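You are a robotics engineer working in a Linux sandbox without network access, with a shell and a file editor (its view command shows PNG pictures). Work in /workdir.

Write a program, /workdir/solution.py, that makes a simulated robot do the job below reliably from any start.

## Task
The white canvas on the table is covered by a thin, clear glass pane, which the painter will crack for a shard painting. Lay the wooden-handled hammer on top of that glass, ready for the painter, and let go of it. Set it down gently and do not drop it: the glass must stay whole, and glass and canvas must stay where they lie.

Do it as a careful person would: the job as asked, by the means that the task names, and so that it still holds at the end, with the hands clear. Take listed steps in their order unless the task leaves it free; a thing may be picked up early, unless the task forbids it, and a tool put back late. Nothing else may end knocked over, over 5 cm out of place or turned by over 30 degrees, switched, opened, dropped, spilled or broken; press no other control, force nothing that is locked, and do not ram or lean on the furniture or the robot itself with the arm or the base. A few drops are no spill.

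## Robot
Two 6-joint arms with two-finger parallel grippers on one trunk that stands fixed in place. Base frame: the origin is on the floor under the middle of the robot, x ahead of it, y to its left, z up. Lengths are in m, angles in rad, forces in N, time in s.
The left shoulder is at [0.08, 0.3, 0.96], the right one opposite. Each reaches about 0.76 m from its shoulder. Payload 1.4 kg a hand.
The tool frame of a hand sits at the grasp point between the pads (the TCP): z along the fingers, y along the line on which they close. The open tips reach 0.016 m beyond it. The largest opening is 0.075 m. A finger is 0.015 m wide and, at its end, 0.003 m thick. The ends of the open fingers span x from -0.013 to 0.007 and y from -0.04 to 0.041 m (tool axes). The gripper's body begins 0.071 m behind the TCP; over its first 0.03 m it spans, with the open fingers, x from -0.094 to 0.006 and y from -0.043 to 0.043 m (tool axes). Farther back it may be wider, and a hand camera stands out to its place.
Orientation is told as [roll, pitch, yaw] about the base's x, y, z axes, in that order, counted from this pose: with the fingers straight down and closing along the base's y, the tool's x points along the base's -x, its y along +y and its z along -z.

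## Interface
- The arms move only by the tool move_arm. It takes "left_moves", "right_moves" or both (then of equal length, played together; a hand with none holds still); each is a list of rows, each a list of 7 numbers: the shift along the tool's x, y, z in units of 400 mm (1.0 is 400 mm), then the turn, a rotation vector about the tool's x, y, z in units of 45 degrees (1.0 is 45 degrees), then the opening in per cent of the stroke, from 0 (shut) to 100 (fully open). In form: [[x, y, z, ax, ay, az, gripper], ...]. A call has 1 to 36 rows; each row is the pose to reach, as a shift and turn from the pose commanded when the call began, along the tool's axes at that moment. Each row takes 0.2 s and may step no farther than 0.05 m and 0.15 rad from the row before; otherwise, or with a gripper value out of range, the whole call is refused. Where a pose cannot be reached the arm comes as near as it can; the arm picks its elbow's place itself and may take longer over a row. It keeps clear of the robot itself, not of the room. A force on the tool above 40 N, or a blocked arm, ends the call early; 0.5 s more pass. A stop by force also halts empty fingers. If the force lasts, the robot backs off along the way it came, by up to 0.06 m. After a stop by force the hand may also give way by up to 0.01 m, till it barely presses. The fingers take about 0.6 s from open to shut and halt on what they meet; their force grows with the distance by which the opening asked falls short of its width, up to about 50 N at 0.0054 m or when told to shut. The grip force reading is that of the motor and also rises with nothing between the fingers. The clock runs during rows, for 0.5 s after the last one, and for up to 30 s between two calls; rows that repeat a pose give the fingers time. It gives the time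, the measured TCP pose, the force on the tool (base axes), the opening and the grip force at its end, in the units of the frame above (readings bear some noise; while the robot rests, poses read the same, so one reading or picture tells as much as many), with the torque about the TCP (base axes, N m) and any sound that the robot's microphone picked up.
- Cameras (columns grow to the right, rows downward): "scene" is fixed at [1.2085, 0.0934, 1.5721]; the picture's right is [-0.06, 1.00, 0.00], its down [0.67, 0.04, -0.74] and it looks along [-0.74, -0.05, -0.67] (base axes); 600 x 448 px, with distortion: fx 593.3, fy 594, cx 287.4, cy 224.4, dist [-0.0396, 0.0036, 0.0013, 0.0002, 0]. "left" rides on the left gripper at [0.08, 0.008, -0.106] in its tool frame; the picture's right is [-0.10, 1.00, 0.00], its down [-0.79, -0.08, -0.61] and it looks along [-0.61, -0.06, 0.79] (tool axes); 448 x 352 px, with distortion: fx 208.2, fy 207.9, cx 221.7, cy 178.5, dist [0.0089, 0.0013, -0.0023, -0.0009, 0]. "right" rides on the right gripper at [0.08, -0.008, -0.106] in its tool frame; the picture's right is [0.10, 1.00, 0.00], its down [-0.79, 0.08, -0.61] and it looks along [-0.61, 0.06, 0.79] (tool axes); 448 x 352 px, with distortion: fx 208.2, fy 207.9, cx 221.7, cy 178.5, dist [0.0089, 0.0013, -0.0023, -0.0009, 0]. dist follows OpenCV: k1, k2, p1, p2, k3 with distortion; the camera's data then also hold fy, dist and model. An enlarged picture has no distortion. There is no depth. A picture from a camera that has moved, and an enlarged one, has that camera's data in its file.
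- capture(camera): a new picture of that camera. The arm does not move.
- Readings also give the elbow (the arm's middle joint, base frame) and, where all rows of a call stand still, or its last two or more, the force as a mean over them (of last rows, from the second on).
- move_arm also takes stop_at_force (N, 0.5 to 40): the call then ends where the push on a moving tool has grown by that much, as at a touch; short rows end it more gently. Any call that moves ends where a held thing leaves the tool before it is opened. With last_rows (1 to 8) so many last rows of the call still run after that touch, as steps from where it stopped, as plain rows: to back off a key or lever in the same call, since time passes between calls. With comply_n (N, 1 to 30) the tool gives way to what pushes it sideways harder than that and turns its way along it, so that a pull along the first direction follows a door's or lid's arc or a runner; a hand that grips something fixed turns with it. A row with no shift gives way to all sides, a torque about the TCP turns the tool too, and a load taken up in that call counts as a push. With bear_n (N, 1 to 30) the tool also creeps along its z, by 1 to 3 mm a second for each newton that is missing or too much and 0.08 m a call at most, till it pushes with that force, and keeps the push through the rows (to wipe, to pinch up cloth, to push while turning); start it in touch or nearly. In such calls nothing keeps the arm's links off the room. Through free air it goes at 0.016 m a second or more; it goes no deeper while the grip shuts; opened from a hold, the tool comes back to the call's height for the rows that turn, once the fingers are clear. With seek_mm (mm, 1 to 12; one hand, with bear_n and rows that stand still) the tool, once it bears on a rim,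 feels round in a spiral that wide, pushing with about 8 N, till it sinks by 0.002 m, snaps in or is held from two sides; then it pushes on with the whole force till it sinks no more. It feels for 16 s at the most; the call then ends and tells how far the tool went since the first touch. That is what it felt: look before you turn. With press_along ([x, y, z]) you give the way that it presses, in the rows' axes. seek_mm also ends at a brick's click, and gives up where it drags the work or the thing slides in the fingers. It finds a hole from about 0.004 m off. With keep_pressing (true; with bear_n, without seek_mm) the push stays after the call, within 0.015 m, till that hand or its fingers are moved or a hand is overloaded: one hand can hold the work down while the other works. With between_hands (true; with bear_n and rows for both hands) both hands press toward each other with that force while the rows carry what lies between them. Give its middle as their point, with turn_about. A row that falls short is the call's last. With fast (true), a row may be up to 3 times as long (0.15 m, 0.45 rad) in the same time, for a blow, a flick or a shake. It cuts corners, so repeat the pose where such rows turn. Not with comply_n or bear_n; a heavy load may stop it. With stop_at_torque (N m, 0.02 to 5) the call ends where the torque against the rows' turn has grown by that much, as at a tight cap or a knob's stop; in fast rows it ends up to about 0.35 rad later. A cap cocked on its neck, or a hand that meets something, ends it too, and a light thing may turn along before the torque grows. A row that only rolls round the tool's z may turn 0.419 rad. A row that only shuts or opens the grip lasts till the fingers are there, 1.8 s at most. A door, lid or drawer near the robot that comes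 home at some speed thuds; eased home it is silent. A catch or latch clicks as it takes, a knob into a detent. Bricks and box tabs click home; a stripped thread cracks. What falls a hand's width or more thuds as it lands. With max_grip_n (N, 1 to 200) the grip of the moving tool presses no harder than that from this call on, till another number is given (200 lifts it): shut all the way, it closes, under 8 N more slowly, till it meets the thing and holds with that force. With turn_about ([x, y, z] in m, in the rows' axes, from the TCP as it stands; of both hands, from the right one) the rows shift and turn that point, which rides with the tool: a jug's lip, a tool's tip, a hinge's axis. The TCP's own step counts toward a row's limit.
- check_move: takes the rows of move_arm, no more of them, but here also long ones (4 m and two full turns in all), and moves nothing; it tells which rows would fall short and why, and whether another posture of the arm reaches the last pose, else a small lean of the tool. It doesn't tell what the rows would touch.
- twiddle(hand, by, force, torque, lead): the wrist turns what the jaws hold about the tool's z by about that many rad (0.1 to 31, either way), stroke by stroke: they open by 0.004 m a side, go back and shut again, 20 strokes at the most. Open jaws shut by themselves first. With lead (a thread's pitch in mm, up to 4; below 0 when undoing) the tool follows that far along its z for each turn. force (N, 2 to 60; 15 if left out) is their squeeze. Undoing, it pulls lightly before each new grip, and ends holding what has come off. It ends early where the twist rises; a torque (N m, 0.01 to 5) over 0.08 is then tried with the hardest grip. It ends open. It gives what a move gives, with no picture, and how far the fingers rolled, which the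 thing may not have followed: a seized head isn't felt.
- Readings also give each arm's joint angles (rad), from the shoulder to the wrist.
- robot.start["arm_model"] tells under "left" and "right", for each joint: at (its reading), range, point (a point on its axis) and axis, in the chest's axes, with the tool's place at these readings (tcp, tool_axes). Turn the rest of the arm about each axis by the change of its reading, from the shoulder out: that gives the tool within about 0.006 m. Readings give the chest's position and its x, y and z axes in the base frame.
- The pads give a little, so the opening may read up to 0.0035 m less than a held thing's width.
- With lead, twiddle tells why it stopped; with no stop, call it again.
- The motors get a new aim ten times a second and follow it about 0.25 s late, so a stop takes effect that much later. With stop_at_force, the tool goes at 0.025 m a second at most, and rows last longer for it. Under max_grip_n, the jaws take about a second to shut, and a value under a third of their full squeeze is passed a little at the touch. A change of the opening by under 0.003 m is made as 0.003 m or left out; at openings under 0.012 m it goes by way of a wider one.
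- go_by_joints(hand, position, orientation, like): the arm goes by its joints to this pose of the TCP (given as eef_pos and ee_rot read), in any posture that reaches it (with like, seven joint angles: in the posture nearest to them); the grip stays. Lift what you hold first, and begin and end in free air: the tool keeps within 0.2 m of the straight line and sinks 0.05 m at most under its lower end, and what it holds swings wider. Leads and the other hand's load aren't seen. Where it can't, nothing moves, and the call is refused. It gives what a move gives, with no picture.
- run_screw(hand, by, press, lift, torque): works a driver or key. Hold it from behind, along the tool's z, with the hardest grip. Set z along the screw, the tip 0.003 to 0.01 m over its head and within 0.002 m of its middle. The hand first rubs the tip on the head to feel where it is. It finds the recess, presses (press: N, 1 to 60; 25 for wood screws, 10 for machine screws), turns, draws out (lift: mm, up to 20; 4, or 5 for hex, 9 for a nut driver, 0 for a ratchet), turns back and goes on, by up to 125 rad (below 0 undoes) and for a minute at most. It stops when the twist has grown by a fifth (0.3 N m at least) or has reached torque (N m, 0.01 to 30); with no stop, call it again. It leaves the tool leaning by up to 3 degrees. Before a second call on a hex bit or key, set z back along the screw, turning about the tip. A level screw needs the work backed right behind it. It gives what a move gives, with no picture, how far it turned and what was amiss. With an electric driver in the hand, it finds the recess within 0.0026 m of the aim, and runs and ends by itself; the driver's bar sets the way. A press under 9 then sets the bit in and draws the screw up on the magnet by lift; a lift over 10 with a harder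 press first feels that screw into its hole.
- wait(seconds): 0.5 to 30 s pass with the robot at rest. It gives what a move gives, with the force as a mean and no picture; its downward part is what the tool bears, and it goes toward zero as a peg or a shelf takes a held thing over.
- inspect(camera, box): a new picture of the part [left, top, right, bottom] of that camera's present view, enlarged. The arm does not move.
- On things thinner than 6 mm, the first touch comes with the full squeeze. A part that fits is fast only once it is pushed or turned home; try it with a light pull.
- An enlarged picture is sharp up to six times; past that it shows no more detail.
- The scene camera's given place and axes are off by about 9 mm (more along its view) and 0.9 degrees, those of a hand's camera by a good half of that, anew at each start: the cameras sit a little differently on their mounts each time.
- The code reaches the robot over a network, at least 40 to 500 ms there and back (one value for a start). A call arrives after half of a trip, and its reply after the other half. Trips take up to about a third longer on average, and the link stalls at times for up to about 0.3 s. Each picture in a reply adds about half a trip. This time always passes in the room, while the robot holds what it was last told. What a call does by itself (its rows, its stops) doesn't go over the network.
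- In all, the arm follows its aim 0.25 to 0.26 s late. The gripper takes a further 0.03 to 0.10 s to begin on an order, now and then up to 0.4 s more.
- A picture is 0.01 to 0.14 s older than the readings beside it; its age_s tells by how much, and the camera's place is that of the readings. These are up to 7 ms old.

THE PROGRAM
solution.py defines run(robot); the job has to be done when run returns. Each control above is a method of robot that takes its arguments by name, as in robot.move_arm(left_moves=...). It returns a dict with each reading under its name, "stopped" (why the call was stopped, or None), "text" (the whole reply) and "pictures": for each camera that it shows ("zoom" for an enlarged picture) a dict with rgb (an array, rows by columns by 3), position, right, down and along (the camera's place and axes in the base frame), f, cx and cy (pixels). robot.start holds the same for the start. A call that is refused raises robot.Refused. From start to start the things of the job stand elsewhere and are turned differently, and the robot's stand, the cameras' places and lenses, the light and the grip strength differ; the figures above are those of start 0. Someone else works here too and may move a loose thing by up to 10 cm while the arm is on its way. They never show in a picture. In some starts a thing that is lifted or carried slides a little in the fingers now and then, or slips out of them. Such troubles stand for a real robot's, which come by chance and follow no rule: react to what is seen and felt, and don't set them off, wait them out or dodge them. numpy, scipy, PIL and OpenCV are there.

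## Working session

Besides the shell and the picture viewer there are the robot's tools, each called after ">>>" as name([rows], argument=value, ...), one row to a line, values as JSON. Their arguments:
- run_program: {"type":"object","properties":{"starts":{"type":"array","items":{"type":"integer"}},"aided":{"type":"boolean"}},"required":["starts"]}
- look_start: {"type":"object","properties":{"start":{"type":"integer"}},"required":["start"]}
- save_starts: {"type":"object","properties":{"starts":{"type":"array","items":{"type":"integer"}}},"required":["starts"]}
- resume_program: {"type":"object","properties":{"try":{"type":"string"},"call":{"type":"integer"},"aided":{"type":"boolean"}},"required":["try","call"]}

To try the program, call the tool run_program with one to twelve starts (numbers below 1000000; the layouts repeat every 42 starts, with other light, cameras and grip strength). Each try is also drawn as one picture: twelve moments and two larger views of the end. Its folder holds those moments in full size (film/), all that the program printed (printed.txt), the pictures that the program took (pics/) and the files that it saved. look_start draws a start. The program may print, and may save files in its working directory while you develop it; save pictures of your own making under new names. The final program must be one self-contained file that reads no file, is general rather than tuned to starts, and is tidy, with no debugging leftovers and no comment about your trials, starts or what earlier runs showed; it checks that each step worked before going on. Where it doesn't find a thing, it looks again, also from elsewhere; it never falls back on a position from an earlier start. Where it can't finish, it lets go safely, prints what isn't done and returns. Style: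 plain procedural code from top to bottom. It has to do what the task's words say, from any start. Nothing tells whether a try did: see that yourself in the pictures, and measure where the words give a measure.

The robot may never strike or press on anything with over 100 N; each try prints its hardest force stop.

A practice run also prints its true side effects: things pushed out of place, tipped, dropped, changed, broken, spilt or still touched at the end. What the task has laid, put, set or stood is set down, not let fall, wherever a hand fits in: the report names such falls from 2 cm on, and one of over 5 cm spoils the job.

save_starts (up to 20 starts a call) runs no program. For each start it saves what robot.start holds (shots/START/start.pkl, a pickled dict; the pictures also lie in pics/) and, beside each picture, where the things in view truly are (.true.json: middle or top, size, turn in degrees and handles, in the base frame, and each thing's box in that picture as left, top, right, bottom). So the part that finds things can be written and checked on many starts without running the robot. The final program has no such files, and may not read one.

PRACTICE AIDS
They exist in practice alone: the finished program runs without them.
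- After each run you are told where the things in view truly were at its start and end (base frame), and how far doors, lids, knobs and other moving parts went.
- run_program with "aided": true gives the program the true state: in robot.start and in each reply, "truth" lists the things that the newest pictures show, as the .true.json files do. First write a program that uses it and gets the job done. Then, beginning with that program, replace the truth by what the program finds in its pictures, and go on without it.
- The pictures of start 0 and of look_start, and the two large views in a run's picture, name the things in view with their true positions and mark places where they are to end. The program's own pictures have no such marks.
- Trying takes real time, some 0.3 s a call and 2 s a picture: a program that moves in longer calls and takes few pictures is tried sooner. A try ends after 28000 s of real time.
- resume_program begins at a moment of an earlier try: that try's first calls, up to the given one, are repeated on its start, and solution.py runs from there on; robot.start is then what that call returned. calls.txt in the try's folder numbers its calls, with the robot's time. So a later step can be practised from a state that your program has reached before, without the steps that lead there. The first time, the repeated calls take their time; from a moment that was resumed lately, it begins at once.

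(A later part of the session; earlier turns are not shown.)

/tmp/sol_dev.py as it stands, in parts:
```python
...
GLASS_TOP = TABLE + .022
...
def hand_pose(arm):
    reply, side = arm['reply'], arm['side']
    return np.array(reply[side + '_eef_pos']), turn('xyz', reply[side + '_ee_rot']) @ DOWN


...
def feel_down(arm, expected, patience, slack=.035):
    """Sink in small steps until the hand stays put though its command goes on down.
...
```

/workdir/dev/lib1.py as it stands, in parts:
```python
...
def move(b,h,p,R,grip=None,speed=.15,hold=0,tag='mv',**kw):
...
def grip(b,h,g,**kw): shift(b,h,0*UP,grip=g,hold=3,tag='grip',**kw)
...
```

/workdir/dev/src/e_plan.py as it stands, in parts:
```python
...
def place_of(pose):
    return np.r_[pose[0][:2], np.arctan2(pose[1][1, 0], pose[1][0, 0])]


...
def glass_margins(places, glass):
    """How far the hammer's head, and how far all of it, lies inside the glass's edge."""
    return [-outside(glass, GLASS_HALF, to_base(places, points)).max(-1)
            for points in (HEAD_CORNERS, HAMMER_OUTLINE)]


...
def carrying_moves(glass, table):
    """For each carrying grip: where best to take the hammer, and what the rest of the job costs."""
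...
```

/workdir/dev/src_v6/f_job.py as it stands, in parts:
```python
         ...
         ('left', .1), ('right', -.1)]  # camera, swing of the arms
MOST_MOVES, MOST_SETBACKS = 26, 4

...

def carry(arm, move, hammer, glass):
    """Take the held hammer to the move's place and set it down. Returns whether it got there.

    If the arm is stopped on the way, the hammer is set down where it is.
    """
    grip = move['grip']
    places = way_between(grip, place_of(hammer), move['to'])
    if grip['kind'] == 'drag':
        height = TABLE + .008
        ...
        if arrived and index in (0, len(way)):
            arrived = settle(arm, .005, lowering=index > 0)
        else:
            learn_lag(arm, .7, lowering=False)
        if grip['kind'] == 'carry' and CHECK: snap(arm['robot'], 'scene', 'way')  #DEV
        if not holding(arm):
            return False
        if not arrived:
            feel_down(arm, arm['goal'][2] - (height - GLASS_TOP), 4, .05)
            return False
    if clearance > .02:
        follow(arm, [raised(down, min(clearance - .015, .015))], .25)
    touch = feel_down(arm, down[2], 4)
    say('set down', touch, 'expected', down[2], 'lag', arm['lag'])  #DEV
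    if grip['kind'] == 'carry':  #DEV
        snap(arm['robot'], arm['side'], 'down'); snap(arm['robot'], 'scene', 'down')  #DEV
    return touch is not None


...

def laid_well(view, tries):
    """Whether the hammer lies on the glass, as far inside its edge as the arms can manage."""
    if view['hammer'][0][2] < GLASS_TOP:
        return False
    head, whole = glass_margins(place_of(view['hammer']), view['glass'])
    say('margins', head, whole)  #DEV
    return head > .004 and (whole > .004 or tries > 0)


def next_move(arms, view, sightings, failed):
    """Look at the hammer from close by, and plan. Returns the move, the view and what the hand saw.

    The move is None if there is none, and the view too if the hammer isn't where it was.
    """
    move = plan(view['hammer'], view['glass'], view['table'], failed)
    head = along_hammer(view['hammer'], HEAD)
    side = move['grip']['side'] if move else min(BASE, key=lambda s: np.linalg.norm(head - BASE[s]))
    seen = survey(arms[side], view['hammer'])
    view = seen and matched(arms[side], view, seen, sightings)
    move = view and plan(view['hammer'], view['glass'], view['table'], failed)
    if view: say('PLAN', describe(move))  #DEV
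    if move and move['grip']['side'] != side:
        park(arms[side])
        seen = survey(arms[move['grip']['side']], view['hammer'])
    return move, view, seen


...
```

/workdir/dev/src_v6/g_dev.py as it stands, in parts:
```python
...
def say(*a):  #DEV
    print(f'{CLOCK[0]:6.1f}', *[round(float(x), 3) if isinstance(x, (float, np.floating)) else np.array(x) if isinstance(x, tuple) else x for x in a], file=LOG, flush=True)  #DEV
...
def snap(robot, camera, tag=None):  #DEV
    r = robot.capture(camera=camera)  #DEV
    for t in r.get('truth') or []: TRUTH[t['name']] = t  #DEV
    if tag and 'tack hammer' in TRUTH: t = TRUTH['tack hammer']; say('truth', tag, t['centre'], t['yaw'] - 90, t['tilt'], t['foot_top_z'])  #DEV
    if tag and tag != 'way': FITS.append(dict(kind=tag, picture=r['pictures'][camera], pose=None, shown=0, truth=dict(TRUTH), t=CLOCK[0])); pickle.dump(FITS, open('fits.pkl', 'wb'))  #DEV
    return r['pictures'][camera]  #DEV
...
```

```bash
cd /workdir; python3 dev/sum.py 033 306 310 312 314 315 317 | sed -E 's/\[hand#[0-9]+ 0\.[56][0-9]*\] //g; s/( -?[0-9]+\/-?[0-9]+)+( -?[0-9]+\/-?[0-9]+)/ ..\2/g' | cut -c1-190; grep -B6 -A4 '!!' runs/033_start310/log.txt | cut -c1-200
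```

```text
== 306 (L12)
 23.1 l:carry(0.085,0.000 b180 t32 sl0)->T(0.58,0.18,-160) c8.7 | t+7 @(0.424,-0.031,76) w0.022 down+2 tilt2
 99.7 r:carry(0.115,0.000 b180 t43 sl0)->G(0.79,-0.19,-180) c7.5 | t+1 w0.022 down-5 tilt1 margins 0.02 -0.047
== 310 (L16)
 29.6 r:drag(-0.060,0.000 b0 t38 sl0)->T(0.54,-0.26,-22) c5.4 | t-1 @(0.688,-0.258,-22) w0.023 down-1
 81.5 r:carry(0.070,0.000 b0 t38 sl0)->G(0.43,0.10,80) c4.6 | t+6 @(0.524,-0.252,-22) w0.022 !! stopped in row 1 (right hand): the force on the tool passed its lim downNone tilt4 FAILED marg
 161.4 l:carry(0.085,0.000 b180 t32 sl0)->G(0.50,0.13,100) c1.3 | t+3 @(0.410,0.041,80) w0.022 down+0 tilt1 margins 0.034 0.034
== 312 (L18)
 24.6 r:sweep(0.143,-0.019 b126 t50 sl-33)->T(0.78,-0.11,-111) c5.6 | t+2 @(0.773,-0.081,-111) .. 19/-8 @(0.764,-0.096,-106)
 90.5 r:drag(0.151,-0.042 b90 t45 sl0)->T(0.70,-0.04,-122) c5.3 | t-1 @(0.751,-0.106,-104) w0.017 down+0
 164.1 r:carry(0.115,0.000 b180 t47 sl0)->T(0.68,0.03,-180) c3.4 | t+2 @(0.703,-0.034,-122) w0.022 down+0 tilt1
 253.1 l:carry(0.100,0.000 b180 t38 sl0)->G(0.69,0.31,-140) c1.3 | t+3 w0.022 down-1 tilt0 margins 0.033 0.033
== 314 (L20)
 26.2 l:carry(0.085,0.000 b0 t24 sl0)->T(0.45,0.18,-80) c11.1 | [hand#3 0.069] FAILED
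 62.5 l:carry(0.085,0.000 b0 t38 sl0)->T(0.48,0.13,-80) c11.4 | t-1 @(0.453,0.152,33) w0.022 down+2 tilt0
 158.6 r:carry(0.115,0.000 b180 t50 sl0)->G(0.87,-0.17,-180) tip0.15 c10.0 | t+1 w0.022 down-7 tilt6 tilt6 margins 0.032 -0.059
== 315 (L21)
 25.6 r:carry(0.115,0.000 b180 t50 sl0)->G(0.88,-0.25,-180) tip0.15 c9.6 | t+2 @(0.615,0.091,-166) w0.022 down-5 tilt10 margins 0.013 -0.041
== 317 (L23)
 25.8 r:hook(0.116,-0.008 b170 t60 sl-42)->T(0.79,-0.12,-144) c6.1 | t-4 @(0.821,-0.078,-140)
 77.9 r:sweep(0.134,0.062 b174 t69 sl61)->T(0.68,-0.03,-138) c5.9 | t+3 @(0.779,-0.093,-134) .. 18/1 @(0.731,-0.056,-157)
 163.7 r:carry(0.100,0.000 b180 t43 sl0)->T(0.68,0.00,-180) c2.9 | t+1 @(0.730,-0.056,-158) w0.022 down+1 tilt0
 233.7 l:carry(0.100,0.000 b180 t43 sl0)->G(0.70,0.30,-140) c1.3 | t+2 w0.022 down-1 tilt1 tilt1 margins 0.038 0.034
 130.3    . r [ 0.801  0.541  0.923  0.562  0.445 -0.424] err [  0  10 -17 -14  -2   2] lead [ 1  1 16 66  8  2] F [ 5  6 -2] 0.022
 131.2    . r [ 0.801  0.542  0.922  0.569  0.445 -0.423] err [  0   9 -20 -21  -2   1] lead [ 1  2 13 59  8  1] F [-10  -9  -4] 0.022
 132.0    . r [ 0.801  0.543  0.918  0.564  0.445 -0.423] err [  0   8 -20 -16  -2   1] lead [ 1  2 13 65  8  1] F [-19 -21  -1] 0.022
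 132.8    . r [ 0.801  0.543  0.917  0.564  0.447 -0.423] err [  0   8 -23 -16  -4   1] lead [ 1  3  9 59  6  2] F [-15 -17  -8] 0.022
 133.6    . r [ 0.8    0.544  0.916  0.567  0.447 -0.421] err [  0   7 -26 -19  -4   0] lead [ 1  4  7 57  6  0] F [-24 -23  -7] 0.022
 134.8    . r [ 0.801  0.544  0.916  0.567  0.45  -0.422] err [  0   7 -31 -19  -7   1] lead [ 1  5  2 56  2  1] F [-1 -1  1] 0.022
 134.8 !! stopped in row 1 (right hand): the force on the tool passed its limit at 40 N (the readings are from after the stop); the commanded pose is now the measured one []
 134.8 set down None expected 0.909 lag [0.    0.    0.033 0.076 0.    0.   ]
 134.8 truth down [0.411, 0.041, 0.89] 80.0 4 [0.874, 0.907]
 134.8 truth down [0.411, 0.041, 0.89] 80.0 4 [0.874, 0.907]
 134.8 FAILED
```

View /workdir/runs/033_start314/film.png

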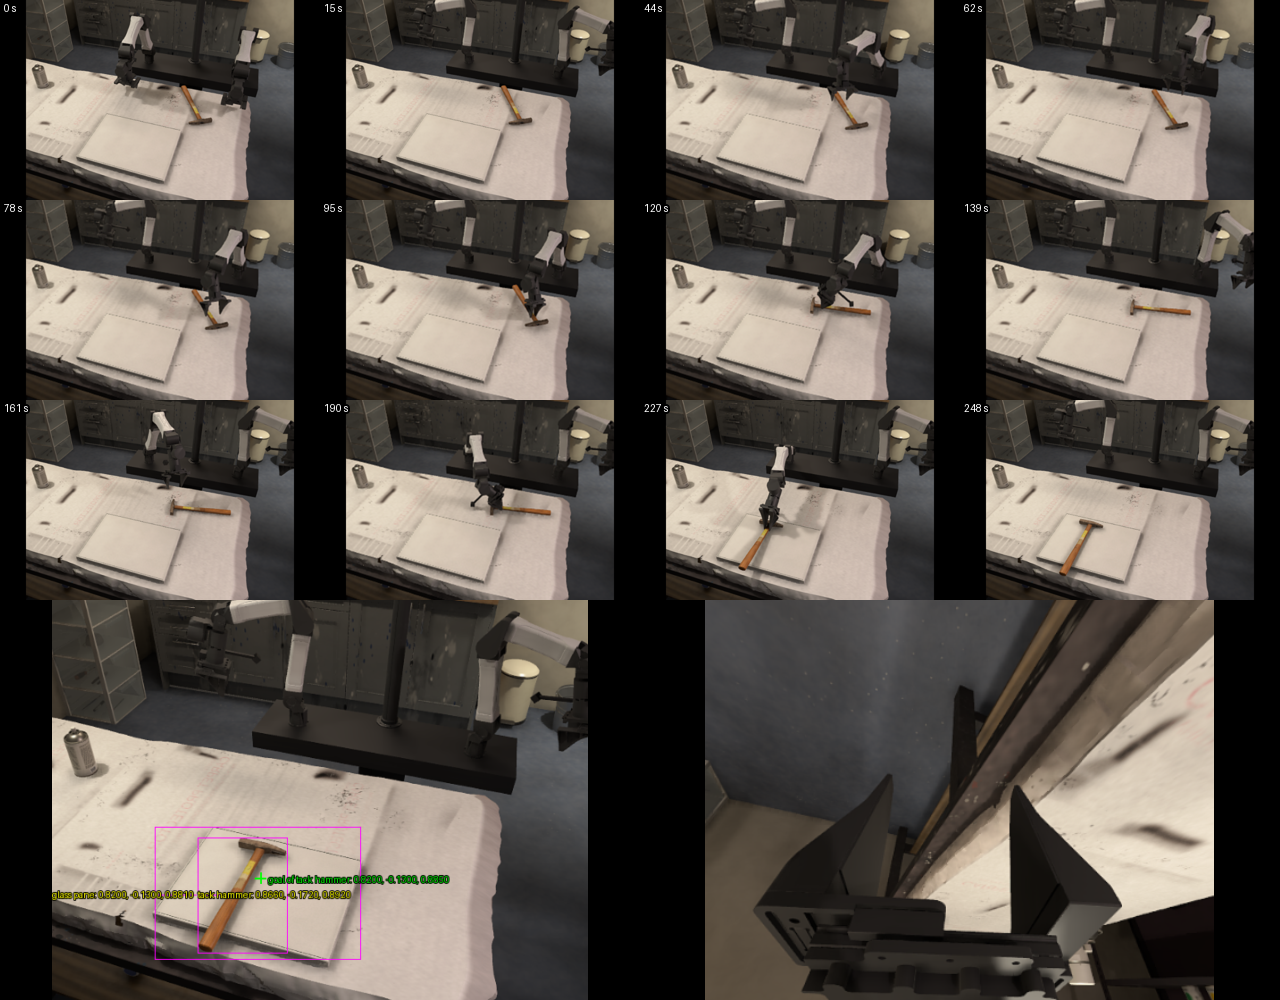

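```bash
cd /workdir && awk '$1>66 && $1<150' runs/033_start310/log.txt | grep -v -E "^ *(7[0-9]|8[2-9]|9[3-9]|13[6-9]|14[0-9])\.[0-9] +\. " | cut -c1-190
```

```text
  69.4    . r [-1.245  0.254  1.007  0.263 -0.005  0.002] err [ -5  -4  -7 -13   5  -2] lead [-5 -3  0 -1  9 -6] F [ 2 -2  1] 0.075
  70.4 glass [0.495 0.131 1.597] 0.91
  70.4 fit scene #5 0.924 [ 0.546 -0.251  0.87 ] -22 vs truth [20.  9.  1.] [ 0.  -0.  -0.3] tilt 0 [0.858, 0.881]
  70.4 search 2 623 4.681
  70.4 search 0 79 5.756
  81.5    . r [0.061 0.409 0.978 0.492 0.003 0.008] err [ 5  3 -3 -3 -3 -8] lead [ 5  3 -3 -3 -3 -8] F [-6 -1 -3] 0.075
  81.5 fit hand #6 0.931 [ 0.566 -0.252  0.87 ] -19 vs guess [ 18.  11. -12.] [5.3 2.7 2.7] vs truth [39. 20. -4.] [5.3 2.7 2.4] tilt 0 [0.858, 0.881]
  81.5 fit scene #7 0.917 [ 0.546 -0.251  0.871] -22 vs truth [20.  9.  1.] [ 0.  -0.  -0.2] tilt 0 [0.858, 0.881]
  81.5 glass [0.505 0.134 1.597] 0.925
  81.5 search 0 1055 5.719
  81.5 search 0 88 5.217
  81.5 PLAN r:carry(0.070,0.000 b0 t38 sl0)->G(0.43,0.10,80) c4.6
  91.2    . r [ 0.061  0.495  0.915  0.579 -0.157  0.385] err [-1 -3 10 27 -2  0] lead [-3 -1  5 13 -4  6] F [10  1  2] 0.075
  91.9    . r [ 0.062  0.493  0.919  0.592 -0.158  0.385] err [-1 -1  6 13 -2 -1] lead [-4 -2 10 24 -5  5] F [11  1  1] 0.075
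  92.7    . r [ 0.059  0.493  0.922  0.601 -0.156  0.385] err [ 1  0  3  5 -3  0] lead [-3 -2 13 27 -8  5] F [ 4  1 -1] 0.075
  92.7 fit hand #8 0.653 [ 0.568 -0.268  0.877] -20 vs guess [  7. -14.   6.] [-0.1  1.4 -0.2] vs truth [46.  6.  1.] [5.2 4.1 2.3] tilt 0 [0.858, 0.881]
  92.7 target [ 0.026  0.515  0.88   0.586 -0.134  0.362] reach [0.04  0.881]
 100.4    . r [ 0.027  0.516  0.885  0.583 -0.142  0.36 ] err [ 0 -1 -9  3  8  1] lead [  2   0 -14  -7   8   0] F [7 2 8] 0.075
 101.2    . r [ 0.029  0.516  0.884  0.585 -0.148  0.36 ] err [ -2   0 -12   0  14   2] lead [ -1   0 -18 -10  14   1] F [7 2 8] 0.075
 101.2 touch 0.884 expected 0.878
 101.2 truth touch [0.524, -0.252, 0.87] -22.0 0 [0.858, 0.881]
 102.9    . r [ 0.03   0.515  0.885  0.584 -0.145  0.359] err [-3  0  0  2 11  2] lead [ -2   1 -10  -9  11   1] F [-3  0  1] 0.022
 102.9 width 0.022
 104.7    . r [ 0.03   0.514  0.919  0.545 -0.14   0.36 ] err [-4  1 15 41  6  1] lead [-2  1  9 30  6  0] F [-10   0  -4] 0.022
 105.7    . r [ 0.027  0.516  0.929  0.568 -0.133  0.36 ] err [ 0 -1  5 18 -1  1] lead [-2  1 13 44  5  1] F [-11   0  -5] 0.022
 106.5    . r [ 0.026  0.517  0.928  0.578 -0.128  0.36 ] err [ 1 -2  7  8 -6  2] lead [-1 -1 19 51 -1  3] F [-2  1 -3] 0.022
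 107.3    . r [ 0.026  0.517  0.928  0.577 -0.131  0.362] err [ 1 -2  6  9 -3  0] lead [-1 -3 24 59 -3  3] F [ 5  0 -3] 0.022
 108.1    . r [ 0.027  0.516  0.937  0.587 -0.131  0.359] err [ 0  0 -2 -1 -3  2] lead [-1 -3 22 58 -6  5] F [10  1 -1] 0.022
 109.5    . r [ 0.086  0.516  0.933  0.591 -0.091  0.308] err [  5   0   1   9   4 -13] lead [  4  -2  25  68   2 -10] F [10  1 -2] 0.022
 110.9    . r [ 0.153  0.516  0.933  0.608 -0.038  0.226] err [ 2  1  1  3 -1  3] lead [ 5 -1 26 68  0 -3] F [ 1  0 -3] 0.022
 112.2    . r [0.222 0.518 0.949 0.639 0.007 0.166] err [ -3   1 -14 -20   4  -2] lead [ 1  0 12 48  4 -6] F [-13  -4  -7] 0.022
 113.6    . r [0.284 0.519 0.949 0.634 0.057 0.099] err [ -1   2 -14 -10   4   1] lead [ 1  1 12 44  7 -4] F [-12  -3  -7] 0.022
 115.0    . r [0.344 0.524 0.95  0.635 0.11  0.038] err [  3  -1 -15  -9   0  -1] lead [ 4  0 11 38  6 -5] F [ 2  1 -1] 0.022
 116.4    . r [ 0.41   0.528  0.949  0.628  0.158 -0.025] err [  1  -1 -14  -4   2  -2] lead [ 4 -1 12 37  7 -7] F [10  4  1] 0.022
 117.8    . r [ 0.474  0.53   0.95   0.618  0.207 -0.09 ] err [  1   0 -15   2   2   0] lead [ 5 -1 11 40  9 -6] F [5 3 0] 0.022
 119.2    . r [ 0.541  0.53   0.952  0.616  0.253 -0.158] err [ -2   3 -16  -4   5   3] lead [ 3  2  9 35 13 -3] F [-5 -4 -4] 0.022
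 120.8    . r [ 0.605  0.53   0.947  0.591  0.307 -0.214] err [  0   7 -11  10  -1  -6] lead [  3   1  15  46  10 -10] F [-11  -8  -5] 0.022
 122.4    . r [ 0.671  0.532  0.942  0.58   0.346 -0.288] err [-2 10 -6  7  7  3] lead [ 2 -1 20 50 17 -6] F [-3 -3 -3] 0.022
 123.8    . r [ 0.734  0.532  0.948  0.573  0.395 -0.354] err [  1  14 -11  -5   3   1] lead [ 3 -2 15 43 18 -6] F [-8 -8 -6] 0.022
 125.2    . r [ 0.8    0.532  0.932  0.51   0.448 -0.425] err [ 1 19  4 38 -5  3] lead [ 4 -4 30 82 13 -3] F [-4 -4 -6] 0.022
 126.0    . r [ 0.803  0.534  0.933  0.529  0.446 -0.424] err [-2 17  4 19 -3  3] lead [ 2 -5 33 90 11 -1] F [-12 -12  -8] 0.022
 127.0    . r [ 0.801  0.54   0.927  0.552  0.446 -0.423] err [ 0 11 -5 -4 -3  1] lead [ 2 -4 28 84  8  0] F [ 1  1 -6] 0.022
 127.8    . r [ 0.801  0.539  0.943  0.618  0.447 -0.422] err [  0  12 -25 -70  -4   0] lead [ 2 -1  8 18  8 -1] F [-2 -1 -2] 0.022
 128.8    . r [ 0.801  0.54   0.926  0.565  0.445 -0.423] err [  0  11 -12 -17  -1   2] lead [ 2  0 21 71 10  1] F [-16 -15  -8] 0.022
 129.5    . r [ 0.802  0.541  0.922  0.557  0.444 -0.422] err [ -1  10 -12  -9  -1   1] lead [ 0  0 20 74 10  1] F [-7 -8 -4] 0.022
 130.3    . r [ 0.801  0.541  0.923  0.562  0.445 -0.424] err [  0  10 -17 -14  -2   2] lead [ 1  1 16 66  8  2] F [ 5  6 -2] 0.022
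 131.2    . r [ 0.801  0.542  0.922  0.569  0.445 -0.423] err [  0   9 -20 -21  -2   1] lead [ 1  2 13 59  8  1] F [-10  -9  -4] 0.022
 132.0    . r [ 0.801  0.543  0.918  0.564  0.445 -0.423] err [  0   8 -20 -16  -2   1] lead [ 1  2 13 65  8  1] F [-19 -21  -1] 0.022
 132.8    . r [ 0.801  0.543  0.917  0.564  0.447 -0.423] err [  0   8 -23 -16  -4   1] lead [ 1  3  9 59  6  2] F [-15 -17  -8] 0.022
 133.6    . r [ 0.8    0.544  0.916  0.567  0.447 -0.421] err [  0   7 -26 -19  -4   0] lead [ 1  4  7 57  6  0] F [-24 -23  -7] 0.022
 134.8    . r [ 0.801  0.544  0.916  0.567  0.45  -0.422] err [  0   7 -31 -19  -7   1] lead [ 1  5  2 56  2  1] F [-1 -1  1] 0.022
 134.8 !! stopped in row 1 (right hand): the force on the tool passed its limit at 40 N (the readings are from after the stop); the commanded pose is now the measured one []
 134.8 set down None expected 0.909 lag [0.    0.    0.033 0.076 0.    0.   ]
 134.8 truth down [0.411, 0.041, 0.89] 80.0 4 [0.874, 0.907]
 134.8 truth down [0.411, 0.041, 0.89] 80.0 4 [0.874, 0.907]
 134.8 FAILED
 149.4 glass [0.505 0.131 1.597] 0.727
 149.4 fit scene #12 0.945 [0.441 0.033 0.892] 81 vs truth [ -3. -31.   2.] [-0.  -0.   0.5] tilt 1 [0.879, 0.904]
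 149.4 margins 0.046 -0.06
```

```bash
cd /workdir && python3 - <<'E'
p='dev/src/f_job.py'
s=open(p).read()
s=s.replace('''def carry(arm, move, hammer, glass):''','''def set_down(arm, expected, slack=.035):
    """Lower the held hammer until it rests, and again if the arm backed off from a stop."""
    for _ in range(3):
        if feel_down(arm, expected, 4, slack) is not None:
            return True
        if hand_pose(arm)[0][2] < expected + .012:
            break
    return False


def carry(arm, move, hammer, glass):''')
s=s.replace('''            feel_down(arm, arm['goal'][2] - (height - GLASS_TOP), 4, .05)
''','''            set_down(arm, way[0, 2] - (height - GLASS_TOP), .05)
''')
s=s.replace('''    touch = feel_down(arm, down[2], 4)
    say('set down', touch, 'expected', down[2], 'lag', arm['lag'])  #DEV
    if grip['kind'] == 'carry':  #DEV
        snap(arm['robot'], arm['side'], 'down'); snap(arm['robot'], 'scene', 'down')  #DEV
    return touch is not None
''','''    ok = set_down(arm, down[2]); say('set down', hand_pose(arm)[0][2] if ok else None, 'expected', down[2], 'lag', arm['lag'])  #DEV
    if grip['kind'] == 'carry': snap(arm['robot'], 'scene', 'down')  #DEV
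    return ok  #DEV
    return set_down(arm, down[2])
''')
a=s.index("def laid_well("); b=s.index("def next_move(")
s=s[:a]+'''def laid_well(view, placings):
    """Whether the hammer lies on the glass, as far inside its edge as the arms can manage."""
    if view['hammer'][0][2] < GLASS_TOP:
        return False
    head, whole = glass_margins(place_of(view['hammer']), view['glass'])
    say('margins', head, whole)  #DEV
    if head < .004 or whole > .004 or placings >= MOST_PLACINGS:
        return head >= .004
    moves = carrying_moves(view['glass'], view['table'])
    best = min(moves, key=lambda move: move['cost'], default=None)
    return best is None or glass_margins(best['to'], view['glass'])[1] < whole + .03


'''+s[b:]
s=s.replace("MOST_MOVES, MOST_SETBACKS = 26, 4","MOST_MOVES, MOST_PLACINGS, MOST_SETBACKS = 26, 3, 4")
open(p,'w').write(s)
E
grep -n "set_down" dev/src/*.py
```

```text
dev/src/f_job.py:287:def set_down(arm, expected, slack=.035):
dev/src/f_job.py:323:            set_down(arm, way[0, 2] - (height - GLASS_TOP), .05)
dev/src/f_job.py:327:    ok = set_down(arm, down[2]); say('set down', hand_pose(arm)[0][2] if ok else None, 'expected', down[2], 'lag', arm['lag'])  #DEV
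dev/src/f_job.py:330:    return set_down(arm, down[2])
```

```bash
cd /workdir; ls; ls dev dev/src; wc -l dev/src/*.py; cat dev/build.py
```

```text
dev
pics
runs
shots
solution.py
start0
dev:
brief.py
build.py
common.py
exp_head.py
fitstat.py
lib0.py
lib1.py
mont.py
plot.py
show.py
sol_v1.py
sol_v2.py
sol_v3.py
sol_v5_final.py
src
src_v3
src_v4
src_v5
src_v6
sum.py
sweepdir.py
sweepstat.py
t_case.py
t_finger.py
t_fit.py
t_glass.py
t_lay.py
t_mount.py
t_plan.py
t_scene.py
t_sim.py

dev/src:
a_head.py
b_vision.py
c_fit.py
d_arm.py
e_plan.py
f_job.py
g_dev.py
   57 dev/src/a_head.py
  121 dev/src/b_vision.py
  119 dev/src/c_fit.py
  217 dev/src/d_arm.py
  317 dev/src/e_plan.py
  416 dev/src/f_job.py
   29 dev/src/g_dev.py
 1276 total
import glob,sys,types
def source(dev=True,parts=None):
    s=''.join(open(f).read() for f in sorted(glob.glob('/workdir/dev/src/*.py')) if parts is None or f.split('/')[-1][0] in parts)
    if not dev: s=''.join(l for l in s.splitlines(True) if '#DEV' not in l)
    return s.rstrip('\n')+'\n'
def module(parts=None):
    src=source(True,parts).replace("{'grip': grip, 'to': aim}","{'grip': grip, 'to': aim, 'end': end}"); m=types.ModuleType('sol'); open('/tmp/sol_dev.py','w').write(src); exec(compile(src,'/tmp/sol_dev.py','exec'),m.__dict__); return m
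if __name__=='__main__':
    open('/workdir/solution.py','w').write(source('final' not in sys.argv))
```

```bash
cd /workdir; cat dev/src/a*.py dev/src/b*.py dev/src/c*.py
```

```text
"""Lay the hammer on the glass pane that covers the canvas.

The program looks, plans one move of the hammer, makes it and looks again, until it
sees the hammer lying on the glass.  A hammer out of reach is first drawn nearer, and
one that no single grip can take to the glass is set down on the table in between.

A place is (x, y, heading) in the base frame; the hammer's heading runs from its butt
to its head.  A pose is (position, rotation matrix).
"""
import cv2
import numpy as np
from scipy.spatial.transform import Rotation

UP = np.array([0., 0., 1.])

# The table and the things on it (m).
TABLE = .86
GLASS_TOP = TABLE + .022
GLASS_HALF = np.array([.1975, .1475])
CANVAS_HALF = GLASS_HALF + .005

# The hammer in its own axes: x from the butt to the head, z up, origin in the middle.
HALF_THICK = .0105
BUTT, HEAD, BALANCE, HEAD_HALF = -.161, .151, .085, .062
YELLOW = (.055, .090)
HANDLE_CUTS = [(-.161, .0146, .0105), (-.11, .0146, .0103), (.03, .0108, .0086),
               (.141, .0106, .0080)]  # x, half width, half height
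HEAD_CUTS = [(.062, .141, .157, .0095), (0., .141, .161, .0105), (-.018, .143, .160, .0100),
             (-.062, .146, .155, .0062)]  # y, inner x, outer x, half height

# A finger in the tool's axes: z, the x of its back edge, and its thickness.
FINGER_CUTS = [(.016, -.003, .003), (.005, -.014, .0035), (-.01, -.024, .0062),
               (-.03, -.036, .013), (-.067, -.058, .027)]


def turn(axes, angles):
    return Rotation.from_euler(axes, angles).as_matrix()


def wrap(angle):
    return (angle + np.pi) % (2 * np.pi) - np.pi


def to_base(places, points):
    """Points given in the axes of one or many places, in the base frame."""
    places, points = np.asarray(places, float)[..., None, :], np.asarray(points, float)
    c, s = np.cos(places[..., 2]), np.sin(places[..., 2])
    return np.stack([places[..., 0] + c * points[..., 0] - s * points[..., 1],
                     places[..., 1] + s * points[..., 0] + c * points[..., 1]], -1)


def outside(rectangle, half, points):
    """How far points lie outside a rectangle; below zero inside it."""
    local = (points[..., :2] - rectangle[:2]) @ turn('z', rectangle[2])[:2, :2]
    return (np.abs(local) - half).max(-1)


# ---------------------------------------------------------------- seeing

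MAP_CORNER, MAP_SIZE = np.array([.15, -.85]), np.array([1.1, 1.7])


def project(picture, points):
    """Pixels of points in the base frame; far off the picture for those behind it."""
    offset = points - picture['position']
    depth = np.maximum(offset @ picture['along'], 1e-3)
    x, y = offset @ picture['right'] / depth, offset @ picture['down'] / depth
    k1, k2, p1, p2 = picture.get('dist', np.zeros(5))[:4]
    r2 = np.minimum(x * x + y * y, 3.)
    gain = 1 + k1 * r2 + k2 * r2 * r2
    tilt_x = np.where(r2 < 3., 2 * p1 * x * y + p2 * (r2 + 2 * x * x), 0.)
    tilt_y = np.where(r2 < 3., 2 * p2 * x * y + p1 * (r2 + 2 * y * y), 0.)
    return np.stack([picture['cx'] + picture['f'] * (x * gain + tilt_x),
                     picture['cy'] + picture.get('fy', picture['f']) * (y * gain + tilt_y)], -1)


def map_points(step):
    axes = [corner + np.arange(0, size, step) for corner, size in zip(MAP_CORNER, MAP_SIZE)]
    return np.stack(np.meshgrid(*axes, indexing='ij'), -1)


def balanced(picture):
    """The picture's colours as shares of those of the white table cover."""
    rgb = picture['rgb'].astype(np.float32) + 4
    grey = rgb.min(-1)
    return rgb / np.median(rgb[grey >= .75 * np.percentile(grey, 97)], 0)


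def top_view(picture, height, step):
    """The picture laid flat at that height; rows run along x and columns along y."""
    flat = map_points(step)
    pixels = project(picture, np.dstack([flat, np.full(flat.shape[:2], height)]))
    pixels = pixels.astype(np.float32)
    return cv2.remap(balanced(picture), pixels[..., 0], pixels[..., 1], cv2.INTER_LINEAR,
                     borderValue=(.02, .02, .02))


def colour_cues(colours):
    """How orange, how dark and how yellow each pixel is."""
    red, green, blue = np.moveaxis(np.log(colours + .04), -1, 0)
    return np.stack([red - blue, -red, green - blue - (red - green)])


def find_glass(picture):
    """The glass's place, by the dark outline round its bright top, or None."""
    step = .0025
    grey = top_view(picture, GLASS_TOP, step).mean(-1)
    side = int(np.hypot(*grey.shape))
    best_score, best = .48, None
    global PEAKS; PEAKS = []  #DEV
    for angle in np.radians(np.arange(0, 90, 1.5)):
        axes = turn('z', angle)[:2, :2]
        shift = np.array(grey.shape) / 2 - axes @ [side / 2, side / 2]
        view = cv2.warpAffine(grey, np.c_[axes[::-1, ::-1], shift[::-1]], (side, side),
                              flags=cv2.INTER_LINEAR | cv2.WARP_INVERSE_MAP)
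        rims = {}
        for axis in (0, 1):
            smooth = cv2.blur(view, (11, 1) if axis == 0 else (1, 11))
            for sign in (-1, 1):
                inner = np.minimum(np.roll(smooth, 2 * sign, axis), np.roll(smooth, 4 * sign, axis))
                rims[axis, sign] = np.clip((inner - smooth) / .06, 0, 1) * (inner > .5)
        marked = np.maximum(np.maximum.reduce(list(rims.values())), view < .5)
        for quarter, half in enumerate((GLASS_HALF, GLASS_HALF[::-1])):
            rows, columns = np.round(half / step).astype(int)
            sides = []
            for (axis, sign), rim in rims.items():
                line = cv2.blur(rim, (2 * columns, 1) if axis == 0 else (1, 2 * rows))
                line = .1 * line + .9 * cv2.dilate(line, np.ones((7, 1) if axis == 0 else (1, 7)))
                sides.append(np.roll(line, -sign * (rows, columns)[axis], axis))
            score = (.7 * np.mean(sides, 0) + .3 * np.min(sides, 0)
                     - .6 * cv2.blur(marked, (2 * columns - 16, 2 * rows - 16)))
            peak = np.unravel_index(score.argmax(), score.shape)
            PEAKS.append((score[peak], *(MAP_CORNER + step * (axes @ peak + shift)), np.degrees(angle) + quarter * 90))  #DEV
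            if score[peak] > best_score:
                centre = MAP_CORNER + step * (axes @ peak + shift)
                best_score, best = score[peak], np.r_[centre, angle + quarter * np.pi / 2]
    global DEBUG; DEBUG = best_score  #DEV
    return best


def find_table(picture, glass):
    """The outline of the bright table cover, as a convex polygon in the base frame."""
    step = .01
    bright = (top_view(picture, TABLE, step).max(-1) > .5).astype(np.uint8)
    bright[outside(glass, CANVAS_HALF, map_points(step)) < 0] = 1
    for operation, size in ((cv2.MORPH_CLOSE, 5), (cv2.MORPH_OPEN, 13)):
        disc = cv2.getStructuringElement(cv2.MORPH_ELLIPSE, (size, size))
        bright = cv2.morphologyEx(bright, operation, disc)
    labels = cv2.connectedComponents(bright)[1]
    cells = np.argwhere(labels == labels[tuple(((glass[:2] - MAP_CORNER) / step).astype(int))])
    return MAP_CORNER + step * cv2.convexHull(cells.astype(np.int32))[:, 0]


def spot_hammer(picture):
    """The place in a scene picture that looks most like the hammer."""
    step = .004
    orange, dark, yellow = colour_cues(top_view(picture, TABLE + .014, step))
    wood = np.clip((orange - .3) / .5, 0, 1) * (dark < 1.4)
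    cues = wood, np.clip((dark - .3) / .6, 0, 1) * (1 - wood), np.clip((yellow - .25) / .4, 0, 1)
    cells = np.stack(np.meshgrid(*[np.arange(-50, 51) * step] * 2, indexing='ij'), -1)
    best_score, best = -np.inf, None
    for heading in np.radians(np.arange(0, 360, 4)):
        x, y = np.moveaxis(cells @ turn('z', heading)[:2, :2], -1, 0)
        shapes = ((np.abs(x + .01) < .15, np.abs(y), .011, 1.),
                  (np.abs(y) < HEAD_HALF, np.abs(x - HEAD), .009, .5),
                  (np.abs(y) < .01, np.abs(x - np.mean(YELLOW)), .018, .3))
        score = 0
        for cue, (span, off, half, weight) in zip(cues, shapes):
            core, flank = span & (off < half), span & (np.abs(off - half - .02) < .008)
            kernel = weight * (core / core.sum() - flank / flank.sum())
            score = score + cv2.filter2D(cue, -1, kernel, borderType=cv2.BORDER_CONSTANT)
        peak = np.unravel_index(score.argmax(), score.shape)
        if score[peak] > best_score:
            best_score, best = score[peak], np.r_[MAP_CORNER + step * np.array(peak), heading]
    global DEBUG; DEBUG = best_score  #DEV
    return best


def hammer_parts():
    """The corners of the hammer's convex pieces, each with the cue that marks it."""
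    around = np.radians(np.arange(15, 360, 30))
    oval = np.c_[np.cos(around), np.sin(around)]
    oval = np.sign(oval) * np.abs(oval) ** .75
    handle = [np.c_[np.full(len(oval), x), oval * (width, height)]
              for x, width, height in HANDLE_CUTS]
    head = [np.array([(x, y, z) for x in (inner, outer) for z in (-height, height)])
            for y, inner, outer, height in HEAD_CUTS]
    return [(np.vstack(pair), cue) for cue, cuts in enumerate((handle, head))
            for pair in zip(cuts, cuts[1:])]


def finger_parts(width):
    """The same for the two dark fingers, in the tool's axes."""
    fingers = [[np.array([(.006, side * width / 2, z), (.006, side * (width / 2 + thick), z),
                          (back, side * width / 2, z)]) for z, back, thick in FINGER_CUTS]
               for side in (-1, 1)]
    return [(np.vstack(pair), 1) for cuts in fingers for pair in zip(cuts, cuts[1:])]


def outline(picture, parts, pose):
    """Points on a shape's outline, with their outward normals in the picture and cues."""
    pieces = []
    for corners, cue in parts:
        placed = corners @ pose[1].T + pose[0]
        if ((placed - picture['position']) @ picture['along']).min() > .01:
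            pixels = project(picture, placed).astype(np.float32)
            order = cv2.convexHull(pixels, returnPoints=False)[:, 0]
            pieces.append((corners[order], pixels[order], cue))
    samples = []
    for corners, pixels, cue in pieces:
        for i in range(len(corners)):
            run = pixels[i] - pixels[i - 1]
            length = np.linalg.norm(run) + 1e-6
            normal = np.array([run[1], -run[0]]) / length
            count = int(min(length, 2.2 * np.sqrt(length)) * (1 if cue or length > 20 else .5))
            for share in (np.arange(count) + .5) / max(count, 1):
                point = corners[i - 1] + share * (corners[i] - corners[i - 1])
                beside = project(picture, pose[1] @ point + pose[0]) + 1.5 * normal
                if all(cv2.pointPolygonTest(other, beside.tolist(), False) < 0
                       for _, other, _ in pieces):
                    samples.append(np.r_[point, normal, cue])
    return np.reshape(samples, (-1, 6))


def sample(image, pixels):
    pixels = pixels.astype(np.float32)
    return cv2.remap(image, pixels[..., 0], pixels[..., 1], cv2.INTER_LINEAR)


def fit_shape(picture, parts, guess, spread, blurs, pivot, hidden=None):
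    """A shape's pose near a guess, and the share of its outline that shows there.

    spread is how far the guess may be off: shifts, and turns about the pivot, in base axes.
    The outline is matched to the picture's edges, which are blurred less and less.
    """
    cues = colour_cues(balanced(picture))[:2]
    seen = np.ones(cues.shape[1:], np.float32) if hidden is None else np.float32(~hidden)
    random = np.random.default_rng(0)

    def moved(changes):
        turns = Rotation.from_rotvec(changes[..., 3:] * spread[3:]).as_matrix()
        return pivot + changes[..., :3] * spread[:3] + turns @ (guess[0] - pivot), turns @ guess[1]

    def pixels_of(changes, edge):
        positions, rotations = moved(changes)
        return project(picture, edge[:, :3] @ rotations.swapaxes(1, 2) + positions[:, None])

    def contrast(changes, edge, images, blur):
        pixels, across = pixels_of(changes, edge), 1.2 * blur * edge[:, 3:5]
        inner, outer = sample(images, pixels - across), sample(images, pixels + across)
        step = np.where(edge[:, 5] == 0, (inner - outer)[..., 0], (inner - outer)[..., 1])
        return np.where(inner[..., 2] * outer[..., 2] > .99, np.tanh(step / .6), .2)

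    def refine(mean):
        scatter = .3 * np.eye(6)
        for blur, images in zip(blurs, pyramid):
            edge = outline(picture, parts, moved(mean))
            if len(edge):
                edge = edge[sample(seen, pixels_of(mean[None], edge))[0] > .99]
            if len(edge) < 30:
                return -np.inf, 0., mean
            slopes = pixels_of(mean + 1e-3 * np.eye(6), edge) - pixels_of(mean[None], edge)
            slopes = (slopes * edge[:, 3:5]).sum(-1) / 1e-3
            scatter += np.linalg.inv(slopes @ slopes.T / len(edge) / blur ** 2 + np.eye(6))
            for _ in range(7):
                changes = random.multivariate_normal(mean, scatter, 500)
                score = contrast(changes, edge, images, blur).mean(1) - .004 * (changes ** 2).sum(1)
                elite = changes[np.argsort(score)[-35:]]
                scatter = .3 * scatter + .7 * (elite - mean).T @ (elite - mean) / len(elite)
                mean = elite.mean(0)
        shown = (contrast(mean[None], edge, images, blur)[0] > .25).sum() / max(len(edge), 100)
        return shown + score.max(), shown, mean

    pyramid = [np.dstack([cv2.GaussianBlur(cue * seen, (0, 0), blur)
                          / (cv2.GaussianBlur(seen, (0, 0), blur) + 1e-3) for cue in cues] + [seen])
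               for blur in blurs]
    fits = [refine(np.zeros(6)), refine(np.zeros(6))]
    while len(fits) < 8 and max(fit[1] for fit in fits) < .9:
        fits.append(refine(random.normal(size=6)))
    _, shown, best = max(fits, key=lambda fit: fit[0])
    return moved(best), shown


def gripper_mask(picture, hand_pose, width):
    """The pixels of a hand camera's picture that the gripper itself covers."""
    mask = np.zeros(picture['rgb'].shape[:2], np.uint8)
    inner = width / 2
    shapes = [[(x, side * y, z) for x in (-.02, .007) for y, z in
               ((inner, .016), (inner + .004, .016), (inner, -.067), (inner + .028, -.067))]
              for side in (-1, 1)]
    shapes.append([(x, y, z) for x in (-.09, .008) for y in (-.065, .065) for z in (-.055, -.12)])
    for corners in shapes:
        pixels = project(picture, np.array(corners) @ hand_pose[1].T + hand_pose[0])
        cv2.fillConvexPoly(mask, cv2.convexHull(pixels.astype(np.int32)), 1)
    return cv2.dilate(mask, np.ones((15, 15))) > 0
```

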